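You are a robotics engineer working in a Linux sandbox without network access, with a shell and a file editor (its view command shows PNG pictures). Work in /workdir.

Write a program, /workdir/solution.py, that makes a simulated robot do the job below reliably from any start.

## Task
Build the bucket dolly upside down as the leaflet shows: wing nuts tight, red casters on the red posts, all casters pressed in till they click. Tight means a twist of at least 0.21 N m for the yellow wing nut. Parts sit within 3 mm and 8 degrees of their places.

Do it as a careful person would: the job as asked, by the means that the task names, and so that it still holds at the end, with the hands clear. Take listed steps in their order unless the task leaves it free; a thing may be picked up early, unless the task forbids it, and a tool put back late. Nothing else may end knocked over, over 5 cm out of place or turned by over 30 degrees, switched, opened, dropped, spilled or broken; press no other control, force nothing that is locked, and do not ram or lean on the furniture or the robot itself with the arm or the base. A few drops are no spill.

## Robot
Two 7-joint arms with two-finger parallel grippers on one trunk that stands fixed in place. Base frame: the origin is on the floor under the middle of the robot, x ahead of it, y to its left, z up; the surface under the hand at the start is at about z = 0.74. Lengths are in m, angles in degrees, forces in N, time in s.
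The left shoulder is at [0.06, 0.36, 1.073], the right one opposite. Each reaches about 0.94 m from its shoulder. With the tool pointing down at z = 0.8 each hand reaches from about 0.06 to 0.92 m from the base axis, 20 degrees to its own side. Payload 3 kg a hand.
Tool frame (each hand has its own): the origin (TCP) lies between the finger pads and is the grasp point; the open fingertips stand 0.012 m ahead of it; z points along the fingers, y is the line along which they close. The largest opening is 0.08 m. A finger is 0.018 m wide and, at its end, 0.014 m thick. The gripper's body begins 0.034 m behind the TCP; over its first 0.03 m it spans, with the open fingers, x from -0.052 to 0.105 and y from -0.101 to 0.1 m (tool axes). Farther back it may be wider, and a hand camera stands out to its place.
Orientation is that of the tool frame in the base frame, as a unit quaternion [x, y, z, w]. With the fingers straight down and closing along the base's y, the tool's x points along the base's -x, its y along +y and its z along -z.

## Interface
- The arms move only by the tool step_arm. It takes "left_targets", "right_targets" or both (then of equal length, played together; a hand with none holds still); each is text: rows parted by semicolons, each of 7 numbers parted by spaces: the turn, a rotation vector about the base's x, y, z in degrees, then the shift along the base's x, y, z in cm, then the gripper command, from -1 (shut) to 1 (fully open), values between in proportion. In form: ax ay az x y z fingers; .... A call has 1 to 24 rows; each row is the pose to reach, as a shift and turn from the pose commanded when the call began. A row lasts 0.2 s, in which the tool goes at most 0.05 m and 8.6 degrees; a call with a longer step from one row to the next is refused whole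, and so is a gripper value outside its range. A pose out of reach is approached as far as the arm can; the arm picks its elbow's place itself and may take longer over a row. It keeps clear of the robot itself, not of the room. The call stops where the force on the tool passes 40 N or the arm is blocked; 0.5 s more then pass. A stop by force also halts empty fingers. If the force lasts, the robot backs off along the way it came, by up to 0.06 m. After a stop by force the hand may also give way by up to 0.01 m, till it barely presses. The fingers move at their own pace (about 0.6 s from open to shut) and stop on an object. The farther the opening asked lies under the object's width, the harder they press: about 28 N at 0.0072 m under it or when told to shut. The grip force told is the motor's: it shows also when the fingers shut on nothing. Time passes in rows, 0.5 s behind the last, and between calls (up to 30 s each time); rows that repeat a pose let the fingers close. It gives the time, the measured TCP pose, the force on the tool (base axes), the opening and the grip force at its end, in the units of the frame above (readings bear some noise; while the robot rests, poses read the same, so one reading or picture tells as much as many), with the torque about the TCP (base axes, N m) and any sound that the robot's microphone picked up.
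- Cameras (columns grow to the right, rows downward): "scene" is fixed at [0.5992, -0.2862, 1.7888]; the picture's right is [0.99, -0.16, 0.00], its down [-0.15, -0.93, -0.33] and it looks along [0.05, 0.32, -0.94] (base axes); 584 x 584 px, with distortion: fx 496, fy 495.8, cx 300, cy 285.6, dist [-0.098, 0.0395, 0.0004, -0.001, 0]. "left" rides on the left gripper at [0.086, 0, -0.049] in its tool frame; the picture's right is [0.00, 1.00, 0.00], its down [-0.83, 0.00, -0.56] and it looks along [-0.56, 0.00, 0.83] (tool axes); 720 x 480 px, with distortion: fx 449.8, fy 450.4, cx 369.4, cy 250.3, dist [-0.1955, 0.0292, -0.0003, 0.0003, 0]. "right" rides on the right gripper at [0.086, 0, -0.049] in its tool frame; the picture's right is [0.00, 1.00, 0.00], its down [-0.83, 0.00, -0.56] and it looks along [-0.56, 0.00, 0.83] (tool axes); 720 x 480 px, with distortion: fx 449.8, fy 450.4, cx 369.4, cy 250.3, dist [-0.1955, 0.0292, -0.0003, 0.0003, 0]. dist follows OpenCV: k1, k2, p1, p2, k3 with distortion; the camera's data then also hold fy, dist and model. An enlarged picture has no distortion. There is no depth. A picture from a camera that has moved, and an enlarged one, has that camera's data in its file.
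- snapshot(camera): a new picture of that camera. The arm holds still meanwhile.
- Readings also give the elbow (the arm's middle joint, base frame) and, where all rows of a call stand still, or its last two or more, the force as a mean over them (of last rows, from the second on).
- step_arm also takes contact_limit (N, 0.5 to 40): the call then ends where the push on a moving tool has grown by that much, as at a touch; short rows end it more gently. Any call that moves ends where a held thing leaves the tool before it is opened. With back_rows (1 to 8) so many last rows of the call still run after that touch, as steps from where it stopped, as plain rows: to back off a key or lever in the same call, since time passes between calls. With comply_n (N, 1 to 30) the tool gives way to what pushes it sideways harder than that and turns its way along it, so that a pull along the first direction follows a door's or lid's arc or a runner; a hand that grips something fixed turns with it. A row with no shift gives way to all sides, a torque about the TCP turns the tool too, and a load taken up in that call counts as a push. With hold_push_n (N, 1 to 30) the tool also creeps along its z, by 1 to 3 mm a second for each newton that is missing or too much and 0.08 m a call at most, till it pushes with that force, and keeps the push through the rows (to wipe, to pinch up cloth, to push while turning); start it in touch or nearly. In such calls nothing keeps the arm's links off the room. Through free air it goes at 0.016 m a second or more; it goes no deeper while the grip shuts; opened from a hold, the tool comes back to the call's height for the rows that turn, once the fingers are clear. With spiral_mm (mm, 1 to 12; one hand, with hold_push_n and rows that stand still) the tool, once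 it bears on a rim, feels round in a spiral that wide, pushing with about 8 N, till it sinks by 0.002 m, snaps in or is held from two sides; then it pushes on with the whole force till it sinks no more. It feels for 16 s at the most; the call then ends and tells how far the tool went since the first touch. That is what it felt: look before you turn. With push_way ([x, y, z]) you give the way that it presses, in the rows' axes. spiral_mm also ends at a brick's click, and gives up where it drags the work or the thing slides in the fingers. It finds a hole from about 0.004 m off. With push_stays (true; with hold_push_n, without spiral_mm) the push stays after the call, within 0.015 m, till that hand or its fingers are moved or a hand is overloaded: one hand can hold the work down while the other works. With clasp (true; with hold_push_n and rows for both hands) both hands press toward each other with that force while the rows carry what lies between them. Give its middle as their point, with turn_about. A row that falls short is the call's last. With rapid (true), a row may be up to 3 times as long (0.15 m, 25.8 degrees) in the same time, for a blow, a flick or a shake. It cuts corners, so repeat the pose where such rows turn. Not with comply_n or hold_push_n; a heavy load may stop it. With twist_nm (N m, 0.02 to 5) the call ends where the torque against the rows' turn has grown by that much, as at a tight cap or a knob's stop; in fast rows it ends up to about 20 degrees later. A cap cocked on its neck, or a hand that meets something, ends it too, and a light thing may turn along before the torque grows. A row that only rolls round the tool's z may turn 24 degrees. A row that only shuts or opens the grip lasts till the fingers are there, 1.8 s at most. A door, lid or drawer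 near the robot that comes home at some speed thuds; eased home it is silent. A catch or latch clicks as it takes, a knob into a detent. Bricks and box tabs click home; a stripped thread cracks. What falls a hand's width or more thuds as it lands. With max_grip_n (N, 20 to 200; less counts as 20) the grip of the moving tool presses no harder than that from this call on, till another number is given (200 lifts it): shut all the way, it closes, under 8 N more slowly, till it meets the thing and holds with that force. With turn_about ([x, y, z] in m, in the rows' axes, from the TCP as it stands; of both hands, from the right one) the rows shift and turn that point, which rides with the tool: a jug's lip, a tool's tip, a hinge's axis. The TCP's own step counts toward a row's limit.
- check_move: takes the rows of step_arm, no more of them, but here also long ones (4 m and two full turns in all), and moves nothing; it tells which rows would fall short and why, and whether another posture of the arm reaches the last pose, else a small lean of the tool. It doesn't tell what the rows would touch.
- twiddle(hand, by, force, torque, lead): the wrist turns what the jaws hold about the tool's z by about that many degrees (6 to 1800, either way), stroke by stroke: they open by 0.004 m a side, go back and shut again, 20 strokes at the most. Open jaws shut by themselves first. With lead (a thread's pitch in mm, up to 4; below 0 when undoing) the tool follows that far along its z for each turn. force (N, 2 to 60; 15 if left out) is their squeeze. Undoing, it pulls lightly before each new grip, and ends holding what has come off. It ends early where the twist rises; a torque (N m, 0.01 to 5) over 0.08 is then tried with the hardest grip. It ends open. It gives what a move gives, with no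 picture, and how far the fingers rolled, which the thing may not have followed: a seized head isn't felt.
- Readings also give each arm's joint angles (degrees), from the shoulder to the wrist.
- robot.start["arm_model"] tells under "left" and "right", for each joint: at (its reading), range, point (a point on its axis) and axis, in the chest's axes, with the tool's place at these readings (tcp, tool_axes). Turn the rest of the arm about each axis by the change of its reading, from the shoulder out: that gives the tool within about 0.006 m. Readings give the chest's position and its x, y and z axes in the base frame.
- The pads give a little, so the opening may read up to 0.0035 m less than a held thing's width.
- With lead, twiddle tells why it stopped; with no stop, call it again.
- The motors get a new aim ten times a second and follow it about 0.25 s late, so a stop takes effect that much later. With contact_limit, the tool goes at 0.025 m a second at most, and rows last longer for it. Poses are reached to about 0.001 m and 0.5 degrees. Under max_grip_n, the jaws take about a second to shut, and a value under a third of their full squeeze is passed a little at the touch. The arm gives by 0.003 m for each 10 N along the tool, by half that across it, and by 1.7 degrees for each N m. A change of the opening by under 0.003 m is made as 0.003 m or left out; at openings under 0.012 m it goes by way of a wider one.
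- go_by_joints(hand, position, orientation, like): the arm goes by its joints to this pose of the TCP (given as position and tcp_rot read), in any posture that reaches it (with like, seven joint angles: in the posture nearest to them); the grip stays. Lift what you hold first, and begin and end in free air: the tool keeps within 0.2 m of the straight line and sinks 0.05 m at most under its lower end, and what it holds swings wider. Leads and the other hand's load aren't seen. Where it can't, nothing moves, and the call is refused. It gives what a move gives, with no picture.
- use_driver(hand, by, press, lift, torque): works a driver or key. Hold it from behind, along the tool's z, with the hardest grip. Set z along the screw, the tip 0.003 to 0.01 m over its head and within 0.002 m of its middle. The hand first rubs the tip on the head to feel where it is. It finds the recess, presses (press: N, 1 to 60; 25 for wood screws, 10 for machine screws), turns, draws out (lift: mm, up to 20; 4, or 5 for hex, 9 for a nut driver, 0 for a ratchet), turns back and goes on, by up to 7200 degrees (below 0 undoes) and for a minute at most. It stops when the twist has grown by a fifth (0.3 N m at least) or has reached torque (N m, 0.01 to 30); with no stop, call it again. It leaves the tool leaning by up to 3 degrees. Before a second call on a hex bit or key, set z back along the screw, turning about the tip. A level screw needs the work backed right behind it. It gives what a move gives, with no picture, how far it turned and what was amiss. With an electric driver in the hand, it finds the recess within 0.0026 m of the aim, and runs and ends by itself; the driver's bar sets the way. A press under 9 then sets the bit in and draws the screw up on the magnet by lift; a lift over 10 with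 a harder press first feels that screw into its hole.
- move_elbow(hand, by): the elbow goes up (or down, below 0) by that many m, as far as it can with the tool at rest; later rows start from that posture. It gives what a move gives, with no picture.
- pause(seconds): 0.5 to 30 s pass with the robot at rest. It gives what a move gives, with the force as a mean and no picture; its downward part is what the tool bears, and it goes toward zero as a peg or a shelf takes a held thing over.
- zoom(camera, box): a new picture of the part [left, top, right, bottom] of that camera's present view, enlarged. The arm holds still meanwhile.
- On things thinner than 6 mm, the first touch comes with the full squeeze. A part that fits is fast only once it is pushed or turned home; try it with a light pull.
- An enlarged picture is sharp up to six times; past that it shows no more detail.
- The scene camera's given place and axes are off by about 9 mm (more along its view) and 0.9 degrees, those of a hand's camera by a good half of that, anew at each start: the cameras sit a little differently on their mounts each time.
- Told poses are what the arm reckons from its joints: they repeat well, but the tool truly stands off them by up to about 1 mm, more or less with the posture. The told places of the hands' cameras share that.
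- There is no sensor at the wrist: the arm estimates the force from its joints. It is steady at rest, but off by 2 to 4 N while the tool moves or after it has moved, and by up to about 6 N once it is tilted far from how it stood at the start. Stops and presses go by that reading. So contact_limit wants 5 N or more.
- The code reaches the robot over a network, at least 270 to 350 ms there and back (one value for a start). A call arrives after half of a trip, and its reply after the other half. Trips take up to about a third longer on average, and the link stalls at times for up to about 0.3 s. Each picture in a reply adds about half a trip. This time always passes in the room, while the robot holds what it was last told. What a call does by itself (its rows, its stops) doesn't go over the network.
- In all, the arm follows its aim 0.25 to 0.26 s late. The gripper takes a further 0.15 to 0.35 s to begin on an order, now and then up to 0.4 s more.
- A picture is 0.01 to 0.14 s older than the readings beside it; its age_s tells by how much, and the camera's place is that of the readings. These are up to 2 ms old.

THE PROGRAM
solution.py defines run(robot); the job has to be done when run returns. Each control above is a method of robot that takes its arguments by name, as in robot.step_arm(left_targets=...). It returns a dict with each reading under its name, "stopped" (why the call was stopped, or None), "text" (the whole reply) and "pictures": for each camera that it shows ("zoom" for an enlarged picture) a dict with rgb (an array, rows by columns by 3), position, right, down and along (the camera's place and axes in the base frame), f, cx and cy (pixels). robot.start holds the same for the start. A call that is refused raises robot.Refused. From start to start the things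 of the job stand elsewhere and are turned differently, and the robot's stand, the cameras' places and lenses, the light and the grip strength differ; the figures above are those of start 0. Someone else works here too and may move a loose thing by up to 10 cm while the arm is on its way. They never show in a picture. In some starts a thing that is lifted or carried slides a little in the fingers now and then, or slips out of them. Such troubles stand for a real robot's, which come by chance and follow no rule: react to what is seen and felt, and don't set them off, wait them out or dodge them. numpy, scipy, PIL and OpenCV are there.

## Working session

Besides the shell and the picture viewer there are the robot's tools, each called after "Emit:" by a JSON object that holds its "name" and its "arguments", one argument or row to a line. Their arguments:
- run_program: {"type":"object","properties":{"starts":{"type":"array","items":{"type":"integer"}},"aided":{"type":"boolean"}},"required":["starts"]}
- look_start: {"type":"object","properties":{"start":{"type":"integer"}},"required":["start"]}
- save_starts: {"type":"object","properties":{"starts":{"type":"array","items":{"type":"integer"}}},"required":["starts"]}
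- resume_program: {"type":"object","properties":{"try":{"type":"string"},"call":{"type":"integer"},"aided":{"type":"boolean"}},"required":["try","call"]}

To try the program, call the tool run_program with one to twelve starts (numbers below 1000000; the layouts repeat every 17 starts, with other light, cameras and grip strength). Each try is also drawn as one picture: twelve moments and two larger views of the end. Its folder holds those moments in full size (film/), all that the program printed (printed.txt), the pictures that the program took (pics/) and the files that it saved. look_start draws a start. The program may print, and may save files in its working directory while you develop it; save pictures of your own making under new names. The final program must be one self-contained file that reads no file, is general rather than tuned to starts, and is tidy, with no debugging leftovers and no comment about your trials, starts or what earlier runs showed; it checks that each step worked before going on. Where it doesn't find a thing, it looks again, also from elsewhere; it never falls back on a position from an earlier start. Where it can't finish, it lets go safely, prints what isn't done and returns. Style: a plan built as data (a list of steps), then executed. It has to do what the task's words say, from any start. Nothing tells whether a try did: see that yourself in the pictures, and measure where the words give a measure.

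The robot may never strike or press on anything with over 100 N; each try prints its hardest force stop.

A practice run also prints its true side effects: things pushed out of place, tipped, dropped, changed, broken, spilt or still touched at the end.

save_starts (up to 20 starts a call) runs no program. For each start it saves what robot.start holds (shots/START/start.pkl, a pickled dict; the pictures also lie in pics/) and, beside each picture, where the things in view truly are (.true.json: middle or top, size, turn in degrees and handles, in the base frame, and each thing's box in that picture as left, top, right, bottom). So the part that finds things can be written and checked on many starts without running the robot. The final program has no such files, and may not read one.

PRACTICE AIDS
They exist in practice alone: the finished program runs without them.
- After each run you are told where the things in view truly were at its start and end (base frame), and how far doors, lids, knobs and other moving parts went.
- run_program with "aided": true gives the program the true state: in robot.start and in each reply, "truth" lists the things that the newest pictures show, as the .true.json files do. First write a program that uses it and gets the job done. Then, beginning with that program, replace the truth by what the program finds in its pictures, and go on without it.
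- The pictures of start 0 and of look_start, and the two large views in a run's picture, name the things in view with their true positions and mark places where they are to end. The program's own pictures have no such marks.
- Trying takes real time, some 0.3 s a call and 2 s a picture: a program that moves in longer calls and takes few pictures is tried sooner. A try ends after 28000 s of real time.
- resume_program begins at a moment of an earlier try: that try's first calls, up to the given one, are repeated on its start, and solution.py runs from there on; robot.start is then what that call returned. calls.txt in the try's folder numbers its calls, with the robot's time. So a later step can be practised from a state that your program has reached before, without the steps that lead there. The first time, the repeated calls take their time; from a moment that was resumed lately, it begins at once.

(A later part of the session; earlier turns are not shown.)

```bash
cd /workdir; cat src/j_job.py
```

```text
# ---------------------------------------------------------------- the steps of the job

CALIBRATION = (12, 12, 10, 8, 6, 5, 4, 4, 3, 3, 2, 2, 1.5, 1.5)
CALIBRATION_VIEWS = ((80, (0, 0)), (0, (0, -25)), (-60, (10, 10)), (-130, (0, 0)))
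FAR = 0.835
PITCH, NUT_HOLD, NUT_OPENING, NUT_CLEAR, SURE_GAP = MM, 19.5 * MM, 38 * MM, 16 * MM, 1.9 * MM
WING_PLAY, DRAW_UP = 29, 15
STILL = (np.zeros(3), np.zeros(3), 0.0)


class Job:
    def __init__(self, robot):
        self.robot = robot
        self.arms = [Arm(robot, "left"), Arm(robot, "right")]
        self.scene = Camera("scene", spread(0.02, 0.1))
        self.world = World()
        self.planner = Planner(self.world, self.arms)
        self.load, self.moved_aside = None, False
        self.done = set()

    # ------------------------------------------------------------ getting about

    def travel(self, arm, goal, opening=None):
        """Takes one hand over everything to the goal, with the other arm out of the way."""
        for other in self.arms:
            if other is not arm and goal is not arm.parking:
                self.park(other)
        if arm.fell_short or arm.joints[1] < 0:
            arm.unfold()
        load = self.load if self.load and self.load.arm is arm else None
        if load is None:
            arm.opening = arm.opening if opening is None else min(opening, WIDEST)
        if self.world.ground is None:
            rows = next((way[1:] for way in arm.swings(arm.pose, goal)), None)
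        else:
            rows = self.planner.route(arm, goal, load.width if load else max(arm.opening, arm.width), load)
        if rows is not None:
            arm.follow(rows)
        else:
            arm.go(arm.raised(arm.pose, TABLE + 0.26))
            arm.go_by_joints(arm.raised(goal, TABLE + 0.26))
            arm.go(goal)

    def park(self, arm):
        if not near(arm.pose, arm.parking, 0.02, 10):
            self.travel(arm, arm.parking)
        if np.abs(arm.joints - PARKED_JOINTS).max() > 35:
            arm.go_by_joints(arm.parking, PARKED_JOINTS)

    def hand(self, arm):
        """What the hand itself hides from its camera."""
        held = self.load and self.load.arm is arm
        return arm.fingers() + ([(SHAPES[self.load.kind], arm.pose @ self.load.within)] if held else [])

    def view_from_above(self, arm, point, distance, twist=0.0, lean=(0.0, 0.0)):
        """A hand's picture of the point, or of the nearest place to it that the arm allows."""
        relief = self.world.ground is not None and Relief(self.world.heights())
        for pull in np.arange(0, 0.35, 0.02):
            aim = point + pull * arm.inward(point)
            bearing = heading(aim - arm.shoulder)
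            tool = arm.facing(aim, distance, bearing + twist, turn(Z, bearing)[:2, :2] @ lean)
            if arm.reaches(tool, 4) and tool[0, 3] < 0.8 and (not relief or relief.body_room(arm, tool[None])[0] > 0.04):
                self.travel(arm, tool, WIDEST)
                return arm.look()
        raise Trouble("no place to look from")

    # ------------------------------------------------------------ finding things

    def overview(self, _):
        """Finds the base roughly, and from it the table, the trays and what else stands about."""
        for arm in self.arms:
            self.park(arm)
        view = self.scene.take(self.robot)
        at = find_base(view, WORK_MIDDLE, 0.5)
        if at is not None:
            level = shift(z=TABLE - at[2, 3])
            self.scene.mount, at = inverse(view.told) @ level @ view.place, level @ at
            Thing("base", at).balance(view, 0.5)
        for arm in self.arms:
            if at is None:
                at = find_base(self.view_from_above(arm, WORK_MIDDLE + 0.1 * arm.side * Y, 0.42, -45 * arm.side), WORK_MIDDLE, 0.35)
        if at is None:
            raise Trouble("the base isn't in sight")
        self.world.base = Thing("base", at)
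        self.world.map_room(view)
        self.done.add("the table")

    def calibrate(self, arms):
        """Learns how a hand's camera truly sits from four views of the base."""
        arm, base = arms[0], self.world.base
        arm.camera.mount = np.eye(4)
        views = [self.view_from_above(arm, base.core, 0.3, twist * arm.side, np.array(lean) * (1, arm.side))
                 for twist, lean in CALIBRATION_VIEWS]
        found = {view: find_base(view, base.at[:3, 3], 0.06, base.at) for view in views}
        views, at = [view for view in views if found[view] is not None], None
        if len(views) > 2:
            at = reconcile(base.shape, [found[view] for view in views], views)
            at = fit(base.shape, at, views, CALIBRATION[2:], UPRIGHT, calibrate=arm.camera)
        if at is None or min(match_quality(base.shape, at, view) for view in views) < 0.35:
            self.done.discard("the table")
            raise Trouble(f"the {arm.name} camera's views of the base don't agree")
        base.at = at
        for view in views:
            base.balance(view, 0.4)
        self.done.add(arm)

    def scene_scan(self, whole, centre, radius=0.26):
        """An enlarged scene picture of a place on the table."""
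        pixels = whole.pixels(centre + radius * np.array([toward(angle) for angle in ANY_TURN]))
        side = int(min(whole.size.min() - 4, np.ptp(pixels, axis=0).max()))
        low = np.clip((pixels.min(axis=0) + pixels.max(axis=0) - side) / 2, 0, whole.size - 1 - side).astype(int)
        return Scan(self.scene.take(self.robot, [*low, *(low + side)]), centre, radius + 0.01, ())

    def calibrate_scene(self, whole, close):
        """Learns how the scene camera truly sits from the base's pose as a hand saw it."""
        base = self.world.base
        seen = find_base(whole, base.at[:3, 3], 0.05, base.at)
        if seen is None or not near(seen, base.at, 0.045, 4):
            self.done -= {"the table", self.arms[-1]}
            raise Trouble("the base isn't where the hand saw it")
        self.scene.mount = inverse(whole.told) @ base.at @ inverse(seen) @ whole.place
        fit(base.shape, base.at, [close], CALIBRATION[3:], FIXED, calibrate=self.scene)
        self.done.add(self.scene)

    def survey(self, _=None):
        """With the hands out of the way, checks all that is known and looks for the parts that aren't."""
        world, base = self.world, self.world.base
        if self.load:
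            self.put(finish=False)
        for arm in self.arms:
            self.park(arm)
        whole = self.scene.take(self.robot)
        if self.scene in self.done and world.refit(base, whole) < SEEN:
            self.move_base(find_base(whole, base.at[:3, 3], 0.3, base.at))
        middle = np.array([WORK_MIDDLE[0], base.core[1], TABLE + 2 * MM])
        scans = [self.scene_scan(whole, middle + y * Y) for y in (0, 0.27, -0.27)]
        if self.scene not in self.done:
            self.calibrate_scene(whole, scans[0].view)
        covered = world.map_room(whole)
        pinned = self.done | {BENEATH.get(seat) for seat in world.built}
        fast = [part for seat, part in world.built.items() if seat in pinned]
        for thing in world.things():
            share, view = max(((world.in_sight(thing, scan.view), scan.view) for scan in scans), key=lambda pair: pair[0])
            if share > 0.5 and world.refit(thing, view) < (SEEN if thing in world.loose else 0.25) and thing not in fast:
                world.forget(thing)
        for seat in SEATS:
            if world.missing(seat.kind) and seat in world.open_seats(seat.kind):
                world.look_in_seat(seat, scans[0].view)
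        for kind in KINDS:
            tray = next((tray for tray in world.trays if (tray.kind == "caster tray") == kind.endswith("caster")), base)
            world.seek(kind, sorted(scans, key=lambda scan: length(scan.centre - tray.core)), world.missing(kind))
        world.map_ground(whole, covered)
        self.done.add("the parts")
        return whole

    def move_base(self, at):
        if at is None:
            raise Trouble("the base isn't where it was")
        if not near(at, self.world.base.at, 0.02, 10):
            self.done -= {"the base's place"}
        self.world.base.at = at

    def refind_base(self, arm, span):
        base = self.world.base
        self.move_base(find_base(self.view_from_above(arm, base.core, 0.29, -45 * arm.side), base.at[:3, 3], span, base.at))

    def hunt(self, kinds):
        """Looks for a missing part: from afar, then with the hands in its seats and all over the table."""
        world = self.world
        whole = self.survey()
        spots = [np.array([x, world.base.core[1] + y, TABLE + 2 * MM])
                 for y in (0, 0.25, -0.25, 0.5, -0.5) for x in (0.64, 0.86)]
        spots = [spot for spot in spots if world.table[ROOM.cells(spot)]]

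        def scans():
            yield [self.scene_scan(whole, spot, 0.17) for spot in spots]
            for spot in [world.base.at[:3, 3] + DECK * Z] + spots:
                arm = self.planner.nearest_arm(spot)
                view, hand = self.view_from_above(arm, spot, 0.3), self.hand(arm)
                if world.review(view, hand).get(world.base, 0) > SEEN:
                    for seat in [seat for kind in kinds if world.missing(kind) for seat in world.open_seats(kind)]:
                        world.look_in_seat(seat, view, hand)
                yield [Scan(view, spot, 0.2, hand)]

        sources = scans()
        while any(map(world.missing, kinds)) and not any(part.kind in kinds for part in world.loose):
            batch = next(sources, None)
            if batch is None:
                world.phantoms.clear()
                raise Trouble(f"no {' or '.join(sorted(kinds))} is in sight")
            for kind in kinds:
                world.seek(kind, batch, world.missing(kind))
        self.planner.outlooks.clear()

    def inspect(self, arm, thing):
        """Looks at a thing from close by; gives it as it is, or the part of its kind that lies about in its place."""
        world, view, hand = self.world, arm.look(), self.hand(arm)
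        qualities = world.review(view, hand)
        if isinstance(thing, Seated) and qualities.get(world.base, 1) < 0.25:
            raise Trouble("the base isn't where it was")
        quality = qualities[thing] if thing in qualities else world.refit(thing, view, hand)
        if thing in world.loose and quality < 0.7:
            world.forget(thing)
            found = world.seek(thing.kind, [Scan(view, np.r_[thing.core[:2], world.floor_at(thing.core)], 0.11, hand)], 1,
                               [(quality + 0.03, thing)], 0.7)
            if not found:
                world.phantoms.append(thing)
            elif found[0] is not thing:
                self.planner.outlooks.clear()
                found[0].misses, thing, quality = thing.misses, found[0], float(length(found[0].core - thing.core) < 0.025)
        if quality < (SEEN if thing in world.loose else 0.33) or thing not in world.things():
            raise Trouble(f"the {thing.kind} isn't where it was")
        return thing

    def close_in(self, choose):
        """Goes to where a pick begins, looks, and chooses anew till the choice holds; then goes in."""
        seen = None
        for impatience in (0, 0, 2, 4, 6, 8, 10):
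            self.planner.impatience = impatience
            try:
                pick = choose()
            finally:
                self.planner.impatience = 0
            arm, stand_off = pick.arm, pick.tool @ shift(z=-STAND_OFF)
            self.planner.latest = arm, pick.tool
            if seen == (arm, pick.thing) and near(arm.pose, stand_off, 0.045, 35):
                arm.opening = min(pick.opening, WIDEST)
                arm.follow(straight(arm.pose, stand_off) + [stand_off] + straight(stand_off, pick.tool @ shift(z=-0.032), 0.02))
                return pick
            self.travel(arm, stand_off, pick.opening)
            seen = arm, self.inspect(arm, pick.thing)
        raise Trouble("the looks don't settle on a grasp")

    def grasp(self, pick):
        arm = pick.arm
        if arm.feel(pick.tool) > 3 * MM:
            pick.thing.misses += 0.3
            raise Trouble(f"the fingers met something on their way to the {pick.thing.kind}")
        arm.grip(0)
        least, most = (pick.width - 5.5 * MM, pick.width + 3.5 * MM) if pick.firm else (0.6 * pick.width, pick.opening - 2 * MM)
        if not least < arm.width < most:
            pick.thing.misses += 0.3
            raise Trouble(f"the {pick.thing.kind} isn't in the fingers as meant")

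    @staticmethod
    def let_go(arm, width):
        arm.grip(max(width + 2 * FINGER_SLACK, 13 * MM))
        back = arm.pose @ shift(z=-STAND_OFF)
        arm.follow(straight(arm.pose, arm.pose @ shift(z=-0.024), 0.012) + straight(arm.pose @ shift(z=-0.024), back, 0.025))

    # ------------------------------------------------------------ moving things

    def drag_base(self, choose_move):
        """Draws the base along by a post; the move is chosen anew after a close look."""
        world, move = self.world, choose_move()
        if move is not None:
            pick = self.close_in(lambda: self.planner.choose_handle(move))
            arm, move = pick.arm, choose_move()
            if move is not None:
                self.grasp(pick)
                start = arm.pose
                arm.feel(shift(*move) @ arm.pose, 16)
                world.base.at = arm.pose @ inverse(start) @ world.base.at
                self.let_go(arm, pick.opening - 2 * FINGER_SLACK)
            self.refind_base(arm, 0.06)

    def draw_near(self, _):
        """Draws the base toward the robot, so that the hands reach all its seats."""
        self.drag_base(self.planner.base_shift)
        self.moved_aside = False
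        self.done.add("the base's place")

    def make_room(self, part):
        """Takes a close look at a part that no grasp suits, and moves the base aside if that frees it."""
        arm = self.planner.nearest_arm(part.core)
        self.view_from_above(arm, part.core, 0.2, -45 * arm.side)
        part = self.inspect(arm, part)
        if not self.planner.can_pick([part]):
            move, self.moved_aside = self.planner.freeing_shift(part), True
            self.drag_base(lambda: move)
            self.planner.outlooks.clear()

    def fetch(self, wanted):
        def choose():
            parts = [part for part in list(self.world.loose) if wanted(part) and not self.world.note_seated(part)]
            if not parts:
                raise Trouble("the part no longer lies loose")
            return self.planner.choose_pick(parts)

        pick = self.close_in(choose)
        self.grasp(pick)
        self.world.forget(pick.thing)
        self.load = Load(pick.arm, pick.thing.kind, pick.within, pick.arm.width + MM, pick.firm)
        pick.arm.go(shift(z=0.036) @ pick.arm.pose, 0.009)

    def settle_load(self, view):
        """Finds how the part truly lies in the fingers; it may have slid or turned."""
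        load, arm = self.load, self.load.arm
< truncated lines 300-302 >
....within
        self.world.block_view(view, apply(expected, shape.core), shape.radius, arm.fingers())
        at = fit_held(shape, expected, arm.pose, view)
        if likeness(shape, at, view) > SEEN:
            load.within = inverse(arm.pose) @ at
        load.width = arm.width + MM

    def hover_over_place(self, finish):
        """Carries the part over its place, and looks at both till they agree with the plan."""
        world, load, arm = self.world, self.load, self.load.arm
        place, checked = self.planner.choose_place(load, finish), False
        for _ in range(5):
            target, turned = place.target, inverse(place.target.at) @ place.tool @ load.within
            self.planner.latest = arm, place.tool
            self.travel(arm, place.hover)
            view = arm.look()
            self.settle_load(view)
            quality = world.review(view, self.hand(arm)).get(world.base, 0)
            seen = (target.anchor is not world.base or world.pin_base(target.seat, view, self.hand(arm))
                    or quality > 0.33 or checked)
            if not seen:
                self.refind_base(arm, 0.15)
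                checked = True
            tool = target.at @ turned @ inverse(load.within)
            place = place._replace(tool=tool) if near(tool, place.tool, 2.5 * MM, 2) else self.planner.choose_place(load, finish)
            if seen and near(arm.pose, place.hover, 0.015, 12):
                return place
        raise Trouble(f"the looks don't settle on a place for the {load.kind}")

    def lower(self, place):
        """Lowers the held part onto its spot or into its seat, and makes sure that it is in."""
        load, arm, seat = self.load, self.load.arm, place.target.seat
        above, low = (shift(z=height) @ place.tool for height in (seat.mouth + 4 * MM, self.planner.lowest(load, place)))
        arm.follow(straight(arm.pose, place.hover) + straight(place.hover, above, 0.008) + [above])
        if place.target.anchor is None:
            arm.feel(low, 6)
            return
        arm.home_in(above)
        hindered, caster = arm.feel(low) > 2.5 * MM, load.kind.endswith("caster")

        def on_rim():
            return arm.pose[2, 3] - place.tool[2, 3] > seat.mouth - 3 * MM

        if on_rim() and (load.fumbles or not caster):
            arm.play([STILL] * 3, hold_push_n=8, spiral_mm=4, push_way=[0, 0, -1])
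        if hindered and caster and not on_rim():
            self.settle_load(arm.look())
        local = inverse(place.target.at) @ arm.pose @ load.within
        if on_rim() or hindered and caster and (length(local[:2, 3]) > 4 * MM or tilt(local) > 7):
            raise Trouble(f"the {load.kind} doesn't go into its place")

    def put(self, finish):
        """Sets the held part into a seat or down on a free spot, lets go, and looks where it is."""
        world, load, arm = self.world, self.load, self.load.arm
        place = self.hover_over_place(finish)
        seat, heard = place.target.seat, arm.snaps
        self.lower(place)
        held = arm.pose @ load.within
        part = Thing(load.kind, shift(z=place.target.at[2, 3] + seat.rests_at - held[2, 3]) @ held)
        world.loose.append(part)
        self.load = None
        self.let_go(arm, load.width)
        part = self.inspect(arm, part)
        if tilt(held) < 60 < tilt(part.at):
            self.planner.failures.append((arm, place.tool))
        if world.note_seated(part) is seat:
            if self.moved_aside:
                self.done.discard("the base's place")
            if seat in CASTER_SEATS and arm.snaps > heard:
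                self.done.add(seat)

    def gather(self, rounds):
        """Brings the farthest parts nearer while nothing on the base is in the arm's way."""
        def far(part, margin=0.0):
            return self.planner.remoteness(part.core) > FAR - margin

        self.planner.outlooks.clear()
        if not self.load and not self.planner.can_pick([part for part in self.world.loose if far(part)]):
            self.done.add(rounds[0])
            return
        if not self.load:
            self.fetch(lambda part: far(part, 6 * MM))
        self.put(finish=False)

    def fill(self, seats):
        """Moves one part a stage on toward one of the seats."""
        kinds = {seat.kind for seat in seats if seat in self.world.open_seats(seat.kind)}
        if not kinds:
            raise Trouble("the part beneath isn't in place")
        self.planner.outlooks.clear()
        if not self.load:
            parts = [part for part in self.world.loose if part.kind in kinds]
            if not parts:
                self.hunt(kinds)
                return
            if not self.planner.can_pick(parts):
                self.make_room(min(parts, key=lambda part: length(part.core - self.world.base.core)))
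            self.fetch(lambda part: part.kind in kinds)
        self.put(finish=True)

    # ------------------------------------------------------------ making things fast

    def seated(self, seat):
        if seat not in self.world.built:
            raise Trouble(f"{seat.name} isn't in place")
        return self.world.built[seat]

    def over_nut(self, arm, nut, yaw, end_yaw):
        """Turns the open hand, clear above the nut, to a new yaw, and lowers it round the nut."""
        arm.opening = NUT_OPENING
        if abs(end_yaw - yaw) > 1:
            arm.play(arm.roll_steps(0, end_yaw - yaw, NUT_OPENING))
        clear = pose(pointing(end_yaw), nut.at[:3, 3] + (NUT_HOLD + NUT_CLEAR) * Z)
        arm.follow(straight(arm.pose, clear) + [clear])
        if arm.feel(shift(z=-NUT_CLEAR) @ clear) > 3 * MM:
            raise Trouble("the fingers met the nut's wings")
        arm.grip(0)
        if not 0.011 < arm.width < 0.019:
            raise Trouble("the nut isn't in the fingers as meant")

    @staticmethod
    def spin_nut(arm, degrees, strokes):
        """Runs the held nut down its thread, stroke by stroke."""
        sink = PITCH * degrees / 360
        for left in range(strokes - 1, -1, -1):
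            rows = arm.roll_steps(0, -degrees, 0, (-MM, -MM - sink)) + [(-degrees * Z, -sink * Z, NUT_OPENING)]
            if left:
                rows += arm.roll_steps(-degrees, 0, NUT_OPENING, (-sink, -sink)) + [(np.zeros(3), -sink * Z, 0.0)]
            arm.play(rows)

    @staticmethod
    def wrench_nut(arm, degrees, snug):
        """Turns the held nut while pressing the base to the table; tells whether its twist rose.

        A snug nut slips in the fingers till its wings meet them, and is then drawn on by its wings."""
        push = dict(hold_push_n=float(np.clip(0.6 * arm.squeeze, 17, 21)))
        arm.play([STILL] * 4, **push)
        stiff = snug or arm.play(arm.roll_steps(0, -degrees, 0, rate=12), twist_nm=0.3, **push)
        if stiff:
            onward, twist = (WING_PLAY + DRAW_UP, 0.6) if snug else (14, 0.5)
            arm.play(arm.roll_steps(0, -onward, 0, rate=3), twist_nm=twist, **push)
        arm.grip(NUT_OPENING)
        return stiff

    def lift_off_nut(self, arm, seat, stiff):
        """Lifts the open hand and notes how it left the nut; tells how far a stiff nut took the base round."""
        world, nut = self.world, self.world.built[seat]
        held = np.maximum(arm.pose[:3, 3] - NUT_HOLD * Z, (0, -1, (world.base.at @ seat.at)[2, 3]))
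        world.base.at = shift(*(held - nut.at[:3, 3])[:2]) @ world.base.at
        nut.at = pose(turn(Z, yaw_and_lean(arm.pose)[0] + WING_PLAY * stiff), held)
        arm.play([(np.zeros(3), height * Z, NUT_OPENING) for height in (0.022, 0.044)])
        dragged = world.follow_base(held, arm.look(), self.hand(arm)) if stiff else 0.0
        nut.at = nut.at @ spin(Z, dragged)
        return dragged

    def tighten(self, seats):
        """Screws a wing nut down till it slips in the fingers, then on till it has gained a further angle or drags the base."""
        world, seat = self.world, seats[0]
        nut = self.seated(seat)
        arm, low, high = self.planner.turning_room(nut, nut.at[:3, 3] + NUT_HOLD * Z, NUT_OPENING)
        middle, stiff, snug_at, dragged = (low + high) / 2, False, None, 0.0
        start = high - (high - heading(nut.at[:3, 0])) % 180
        self.travel(arm, pose(pointing(start), nut.at[:3, 3] + (NUT_HOLD + 0.04) * Z), NUT_OPENING)
        for _ in range(20):
            self.inspect(arm, nut)
            gap = nut.on_base[2, 3] - seat.at[2, 3]
            if gap > 4 * MM and not world.sits(seat, nut.at):
                world.forget(nut)
                world.loose.append(Thing("nut", nut.at))
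                raise Trouble(f"{seat.name} isn't on its stud")
            yaw, wings = middle + wrapped(yaw_and_lean(arm.pose)[0] - middle), heading(nut.at[:3, 0])
            snug = gap < 1.5 * MM and stiff and 18 < wrapped(wings - yaw, 180) < 55
            if not snug or snug_at is None:
                snug_at = wings if snug else None
            if snug and (dragged > 2.5 or wrapped(snug_at - wings, 180) > 0.6 * DRAW_UP):
                self.done.add(seat)
                return
            start = high - (high - wings) % 180
            self.over_nut(arm, nut, yaw, start)
            if gap < SURE_GAP + PITCH / 2:
                stiff = self.wrench_nut(arm, min(start - low - 10, 270), snug)
            elif start - 180 < low:
                self.spin_nut(arm, start - low - 10, 1)
            else:
                self.spin_nut(arm, 180, int(min((gap - SURE_GAP) / (PITCH / 2), 6)))
            dragged = self.lift_off_nut(arm, seat, stiff)
        raise Trouble(f"{seat.name} doesn't get tight")

    @staticmethod
    def bear_down(arm, touch):
        """Pushes down from just over the touching pose, a little harder each time, till it clicks or is too hard."""
        heard, idle, depth = arm.snaps, arm.force[2], -6 * MM
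        for step in [14 * MM] + [2 * MM] * 10:
            depth += step
            arm.play([(np.zeros(3), -step * share * Z, 0.0) for share in np.linspace(0, 1, int(step / (2.5 * MM)) + 2)[1:]])
            if arm.snaps > heard or arm.force[2] - idle > 30 or arm.pose[2, 3] < touch[2, 3] - 6 * MM:
                break
        arm.play([(np.zeros(3), (depth + 8 * MM) * share * Z, 0.0) for share in (0.5, 1)])

    def press(self, seats):
        """Presses a caster into its socket with the shut fingertips till it clicks."""
        seat = seats[0]
        pick = self.close_in(lambda: self.planner.choose_touch(self.seated(seat)))
        arm, heard = pick.arm, pick.arm.snaps
        arm.go(shift(z=6 * MM) @ pick.tool, 0.01)
        try:
            self.bear_down(arm, pick.tool)
        except Trouble:
            if arm.snaps == heard:
                raise
        if arm.snaps == heard:
            raise Trouble(f"{seat.name} doesn't click")
        self.done.add(seat)
        arm.go(shift(z=8 * MM) @ pick.tool @ shift(z=-0.04), 0.015)

    def final_check(self, _):
        self.survey()
        self.done.add("the whole")

    # ------------------------------------------------------------ after trouble

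    def recover(self):
        """Gets the hands clear. A held part stays held for another attempt; else everything is looked at anew."""
        self.planner.failures += [self.planner.latest] * (self.planner.latest is not None)
        self.planner.latest = None
        holder = self.load and self.load.arm
        if holder:
            holder.grip(0)
            self.load.fumbles += 1
            if holder.width < 1.5 * MM:
                self.load = None
        if not self.load or self.load.fumbles > 2:
            self.done.discard("the parts")
        for arm in self.arms:
            if self.load and arm is holder:
                arm.go(arm.raised(arm.pose, arm.pose[2, 3] + 0.03), 0.01)
            elif arm.pose[2, 3] < TABLE + 0.2:
                arm.grip(arm.width + 2 * FINGER_SLACK if arm.opening == 0 and arm.width > 1.5 * MM else arm.opening)
                arm.go(arm.pose @ shift(z=-0.05), 0.015)

    def leave(self):
        """Lets go of what is held and takes the hands away."""
        if self.load:
            self.put(finish=False)
        for arm in self.arms:
            self.park(arm)


# ---------------------------------------------------------------- the plan

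Step = namedtuple("Step", "name action items record attempts optional", defaults=[False])


def make_plan(job):
    """Each step acts on those of its items that aren't yet in its record."""
    done, built = job.done, job.world.built
    return [Step("find the base and the table", job.overview, ["the table"], done, 6),
            Step("calibrate the hands' cameras", job.calibrate, job.arms, done, 8),
            Step("find the parts", job.survey, ["the parts"], done, 60),
            Step("bring far parts nearer", job.gather, ["the far parts"], done, 7, optional=True),
            Step("draw the base within reach", job.draw_near, ["the base's place"], done, 6, optional=True),
            Step("bring the other far parts nearer", job.gather, ["the other far parts"], done, 5, optional=True),
            Step("lay the brace over the studs", job.fill, BRACE_SEATS, built, 14),
            Step("set the wing nuts on the studs", job.fill, NUT_SEATS, built, 26),
            *(Step(f"tighten {seat.name}", job.tighten, [seat], done, 7) for seat in NUT_SEATS),
            Step("drop the sockets into the posts", job.fill, SOCKET_SEATS, built, 32),
            Step("stand the casters in the sockets, red on red", job.fill, CASTER_SEATS, built, 44),
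            *(Step(f"press {seat.name} in till it clicks", job.press, [seat], done, 4, optional=True) for seat in CASTER_SEATS),
            Step("look the dolly over", job.final_check, ["the whole"], done, 2, optional=True)]


def items_left(step):
    return [item for item in step.items if item not in step.record]


def attempt(robot, name, action, *arguments):
    """Tells whether the action went through; a picture that can't be measured counts as trouble too."""
    try:
        action(*arguments)
        return True
    except (Trouble, robot.Refused, ValueError, cv2.error) as trouble:
        print(f"{name}: {trouble}")
        return False


def run(robot):
    job = Job(robot)
    plan, used = make_plan(job), Counter()
    while True:
        step = next((step for step in plan if items_left(step) and (used[step.name] < step.attempts or not step.optional)), None)
        if step is None or used[step.name] == step.attempts:
            break
        used[step.name] += 1
        if not attempt(robot, step.name, step.action, items_left(step)):
            attempt(robot, "get clear", job.recover)
    if not attempt(robot, "take the hands away", job.leave):
        attempt(robot, "get clear", job.recover)
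        attempt(robot, "take the hands away", job.leave)
    undone = [step.name for step in plan if items_left(step) and step.items[0] in SEATS]
    print("Not done: " + "; ".join(undone) if undone else "The dolly is built.")
```

```bash
cd /workdir; cat src/g_arm.py; sed -n 295,306p src/j_job.py
```

```text
# ---------------------------------------------------------------- the arms

class Trouble(Exception):
    """Something went wrong that another attempt may mend."""


CAMERA_IN_TOOL = pose(np.array([Y, unit([-0.8273, 0, -0.5619]), unit([-0.5619, 0, 0.8273])]).T, (0.086, 0, -0.0488))
UPPER_ARM, FOREARM, FOREARM_KINK, WRIST_OFFSET, WRIST_TO_TOOL = 0.3266, 0.3928, np.radians(12.1), 0.088, 0.207
TWIST_MIDDLE, TWIST_RANGE = -45.0, 158.0
READY_JOINTS, PARKED_JOINTS = (0, 14, 0, 108, 0, 58, -45), (-25, -33, -23, 147, -14, 65, 11)
WIDEST = 0.08
ROW_SHIFT, ROW_TURN, ROW_ROLL, MOST_ROWS = 0.045, 8.0, 22.6, 21

FINGER = Shape([prism([(0, -34), (27, -34), (27, -24), (14, 12), (0, 12)], -9.5, 9.5, "grey", pose(np.array([Y, Z, X]).T))], 10)

Posture = namedtuple("Posture", "wrist forearm hinge slack bend twist")


def pointing(yaw, lean=(0.0, 0.0)):
    """The tool turned by yaw about the vertical, then leant by so many degrees toward x and y."""
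    return turn((lean[1], -lean[0], 0), 1) @ turn(Z, yaw) @ DOWN


def yaw_and_lean(tool):
    z = tool[:3, 2]
    return heading(aligning(z, -Z) @ -tool[:3, 0]), unit(z[:2]) * angle_between(z, -Z)


def straight(start, goal, stride=ROW_SHIFT):
    """Poses a row apart that lead from start to goal."""
    count = int(np.ceil(max(length(goal[:3, 3] - start[:3, 3]) / stride, turn_between(start, goal) / ROW_TURN, 1)))
    return [blend(start, goal, (k + 1) / count) for k in range(count)]


def near(a, b, distance, degrees):
    return length(a[:3, 3] - b[:3, 3]) < distance and turn_between(a, b) < degrees


class Camera:
    def __init__(self, name, shake):
        self.name, self.shake = name, shake
        self.mount, self.cast = np.eye(4), np.zeros(2)

    def take(self, robot, box=None):
        if box is None:
            return View(robot.snapshot(camera=self.name)["pictures"][self.name], self)
        return View(robot.zoom(camera=self.name, box=[int(v) for v in box])["pictures"]["zoom"], self)


class Arm:
    def __init__(self, robot, name):
        self.robot, self.name = robot, name
        self.side = 1 if name == "left" else -1
        self.shoulder = np.array([0.06, 0.36 * self.side, 1.073])
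        self.parking = pose(pointing(50 * self.side), (0.3, 0.65 * self.side, 1.08))
        self.ready = pose(pointing(TWIST_MIDDLE * self.side), (0.68, 0.36 * self.side, 1.03))
        self.camera = Camera(name, ARM_ERROR)
        self.snaps, self.opening, self.fell_short = 0, WIDEST, False
        self.note(robot.start)

    def note(self, reply):
        self.pose = pose(Rotation.from_quat(reply[self.name + "_tcp_rot"]).as_matrix(), reply[self.name + "_position"])
        self.measured = self.pose
        self.width = reply[self.name + "_width"]
        self.squeeze = reply[self.name + "_gripper_force"]
        self.force = np.array(reply[self.name + "_ft_force"])
        self.joints = np.array(reply[self.name + "_joint angles"])
        self.snaps += any(sound in str(reply.get("heard", "")) for sound in ("snap", "click"))

    def posture(self, tools, swivel=0.0):
        """With the elbow up or swivelled aside: the wrist's place and axes, the reach to spare, the wrist's bend and twist."""
        x, z = tools[..., :3, 0], tools[..., :3, 2]
        flange = tools[..., :3, 3] - WRIST_TO_TOOL * z
        forearm = unit(flange - self.shoulder)
        for _ in range(5):
            ahead = unit(forearm - np.sum(forearm * z, axis=-1, keepdims=True) * z)
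            wrist = flange - WRIST_OFFSET * ahead
            span = np.linalg.norm(wrist - self.shoulder, axis=-1, keepdims=True)
            along = (wrist - self.shoulder) / span
            cosine = (FOREARM ** 2 + span ** 2 - UPPER_ARM ** 2) / (2 * FOREARM * span)
            dip = np.arccos(np.clip(cosine, -1, 1)) + FOREARM_KINK
            up = unit(Z - along[..., 2:] * along)
            if swivel:
                up = np.cos(swivel) * up + np.sin(swivel) * np.cross(along, up)
            forearm = np.cos(dip) * along - np.sin(dip) * up
        bend = np.degrees(np.arcsin(np.clip(np.sum(forearm * ahead, axis=-1), -1, 1)))
        outward = np.sum(ahead * unit((flange - self.shoulder) * (1, 1, 0)), axis=-1)
        twist = self.side * np.degrees(np.arctan2(np.sum(np.cross(ahead, x) * z, axis=-1), -np.sum(ahead * x, axis=-1)))
        return Posture(wrist, forearm, np.cross(ahead, z), UPPER_ARM + FOREARM - span[..., 0],
                       np.where(outward > -0.2, bend, -bend), wrapped(twist - TWIST_MIDDLE))

    def reaches(self, tools, spare=0.0):
        posture = self.posture(tools)
        return ((posture.slack > (3 + spare) * MM) & (posture.bend > 10 + 2 * spare)
                & (np.abs(posture.twist) < TWIST_RANGE - 2 * spare))

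    def inward(self, point):
        return unit((self.shoulder - point) * (1, 1, 0))

    def raised(self, tool, height):
        """The tool at that height or above, drawn in as far as the reach demands."""
        if height <= tool[2, 3]:
            return tool
        tool = shift(z=height - tool[2, 3]) @ tool
        return shift(*max(0.0, 1.2 * (4 * MM - self.posture(tool).slack)) * self.inward(tool[:3, 3])) @ tool

    def fingers(self):
        """The fingers as shapes that hide things from the camera."""
        return [(FINGER, self.pose @ spin(Z, angle) @ shift(y=self.width / 2)) for angle in (0, 180)]

    @staticmethod
    def rows_text(steps):
        return "; ".join(" ".join(f"{v:.4f}" for v in (*rotation, *(100 * np.asarray(move)), 2 * opening / WIDEST - 1))
                         for rotation, move, opening in steps)

    def steps_to(self, poses):
        return [(Rotation.from_matrix(p[:3, :3] @ self.pose[:3, :3].T).as_rotvec(degrees=True),
                 p[:3, 3] - self.pose[:3, 3], self.opening) for p in poses]

    def play(self, steps, **options):
        """Runs rows of (turn, shift, opening); tells whether a limit that was asked for ended them."""
        rotation, move, opening = steps[-1]
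        aim = pose(turn(rotation, 1) @ self.pose[:3, :3], self.pose[:3, 3] + move)
        reply = self.robot.step_arm(**{self.name + "_targets": self.rows_text(steps)}, **options)
        self.note(reply)
        self.opening = opening
        stopped = reply["stopped"] or ""
        if "out of reach" in reply["text"]:
            self.fell_short = True
            raise Trouble(f"the {self.name} arm fell short")
        if stopped and not any(words in stopped for words in ("asked", "it sank")) and "twist_nm" not in options:
            raise Trouble(stopped)
        if not stopped and "hold_push_n" not in options and near(self.pose, aim, 2.5 * MM, 2):
            self.pose = aim
        return bool(stopped)

    def follow(self, poses):
        """Goes along the poses through free air, and makes sure that it got there."""
        for part in np.array_split(np.array(poses), int(np.ceil(len(poses) / MOST_ROWS))):
            rows = [row for a, b in zip([self.pose, *part], part) for row in ([b] if near(a, b, 0.0495, 8.5) else straight(a, b))]
            if len(rows) > MOST_ROWS + 3:
                self.follow(rows)
            else:
                self.play(self.steps_to(rows))
            if not near(self.pose, part[-1], 0.012, 5):
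                self.fell_short = True
                raise Trouble(f"the {self.name} hand was held up")

    def home_in(self, goal):
        """Makes up for what the last move missed."""
        self.pose = self.measured
        if not near(self.pose, goal, 0.5 * MM, 0.5):
            self.go(goal)

    def go(self, goal, stride=ROW_SHIFT):
        if goal is not self.pose:
            self.follow(straight(self.pose, goal, stride))

    def go_by_joints(self, goal, like=None):
        options = {} if like is None else {"like": [float(angle) for angle in like]}
        self.note(self.robot.go_by_joints(hand=self.name, position=goal[:3, 3].tolist(),
                                          orientation=Rotation.from_matrix(goal[:3, :3]).as_quat().tolist(), **options))

    def unfold(self):
        """Brings the arm into its usual posture; rows that start with the shoulder leaning back may flip it."""
        for _ in range(5):
            with contextlib.suppress(Trouble):
                self.go(self.raised(self.pose, TABLE + 0.26))
                break
        if self.pose[2, 3] < TABLE + 0.2:
            raise Trouble(f"the {self.name} hand doesn't get up")
        self.fell_short = False
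        self.go_by_joints(self.ready, READY_JOINTS)

    def feel(self, goal, limit=8.0):
        """Goes to the goal until it meets something; tells how far short it stayed."""
        for _ in range(5):
            before = length(goal[:3, 3] - self.pose[:3, 3])
            if not self.play(self.steps_to(straight(self.pose, goal, max(0.005, before / MOST_ROWS))), contact_limit=limit):
                return 0.0
            left = length(goal[:3, 3] - self.pose[:3, 3])
            if left < 1.2 * MM or before - left < 1.5 * MM:
                break
        return left

    def grip(self, opening):
        self.play([(np.zeros(3), np.zeros(3), float(np.clip(opening, 0, WIDEST)))])

    @staticmethod
    def roll_steps(start, end, opening, rise=(0.0, 0.0), rate=ROW_ROLL):
        """Rows that turn the upright tool from one angle and height to another."""
        shares = np.linspace(0, 1, int(np.ceil(abs(end - start) / rate + 1e-6)) + 1)[1:]
        return [((start + k * (end - start)) * Z, (rise[0] + k * (rise[1] - rise[0])) * Z, opening) for k in shares]

    def look(self):
        view = self.camera.take(self.robot)
        self.pose = view.told @ inverse(CAMERA_IN_TOOL)
        return view

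    def facing(self, point, distance, yaw, lean=(0.0, 0.0)):
        """The tool pose at which the hand's camera looks at the point from that far."""
        rotation = pointing(yaw, lean)
        return pose(rotation, point - rotation @ (distance * CAMERA_IN_TOOL[:3, 2] + CAMERA_IN_TOOL[:3, 3]))

    def swings(self, start, goal):
        """Ways from start to goal for which the arm's joints suffice: direct or drawn in, either way round."""
        (yaw, lean), (last_yaw, last_lean) = yaw_and_lean(start), yaw_and_lean(goal)
        short = wrapped(last_yaw - yaw)
        for swing, drawn_in in itertools.product((short, short - np.copysign(360, short)), (0, 0.03, 0.06, 0.15)):
            way = goal[:3, 3] - start[:3, 3]
            count = int(np.ceil(max((length(way) + 2 * drawn_in) / ROW_SHIFT,
                                    np.hypot(swing, length(last_lean - lean)) / ROW_TURN, 1)))
            poses = []
            for share in np.linspace(0, 1, count + 1):
                at, bulge = start[:3, 3] + share * way, np.sin(np.pi * share)
                at = at + drawn_in * bulge * self.inward(at)
                leaning = (lean + share * (last_lean - lean)) * (1 - bulge * min(drawn_in / 0.1, 1))
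                poses.append(pose(pointing(yaw + share * swing, leaning), at))
            if count == 1 or self.reaches(np.array(poses[1:-1]), -2).all():
                yield np.array(poses)
        pick.arm.go(shift(z=0.036) @ pick.arm.pose, 0.009)

    def settle_load(self, view):
        """Finds how the part truly lies in the fingers; it may have slid or turned."""
        load, arm = self.load, self.load.arm
        if arm.width < 1.5 * MM:
            raise Trouble(f"the {load.kind} slipped out")
        shape, expected = SHAPES[load.kind], arm.pose @ load.within
        self.world.block_view(view, apply(expected, shape.core), shape.radius, arm.fingers())
        at = fit_held(shape, expected, arm.pose, view)
        if likeness(shape, at, view) > SEEN:
            load.within = inverse(arm.pose) @ at
```

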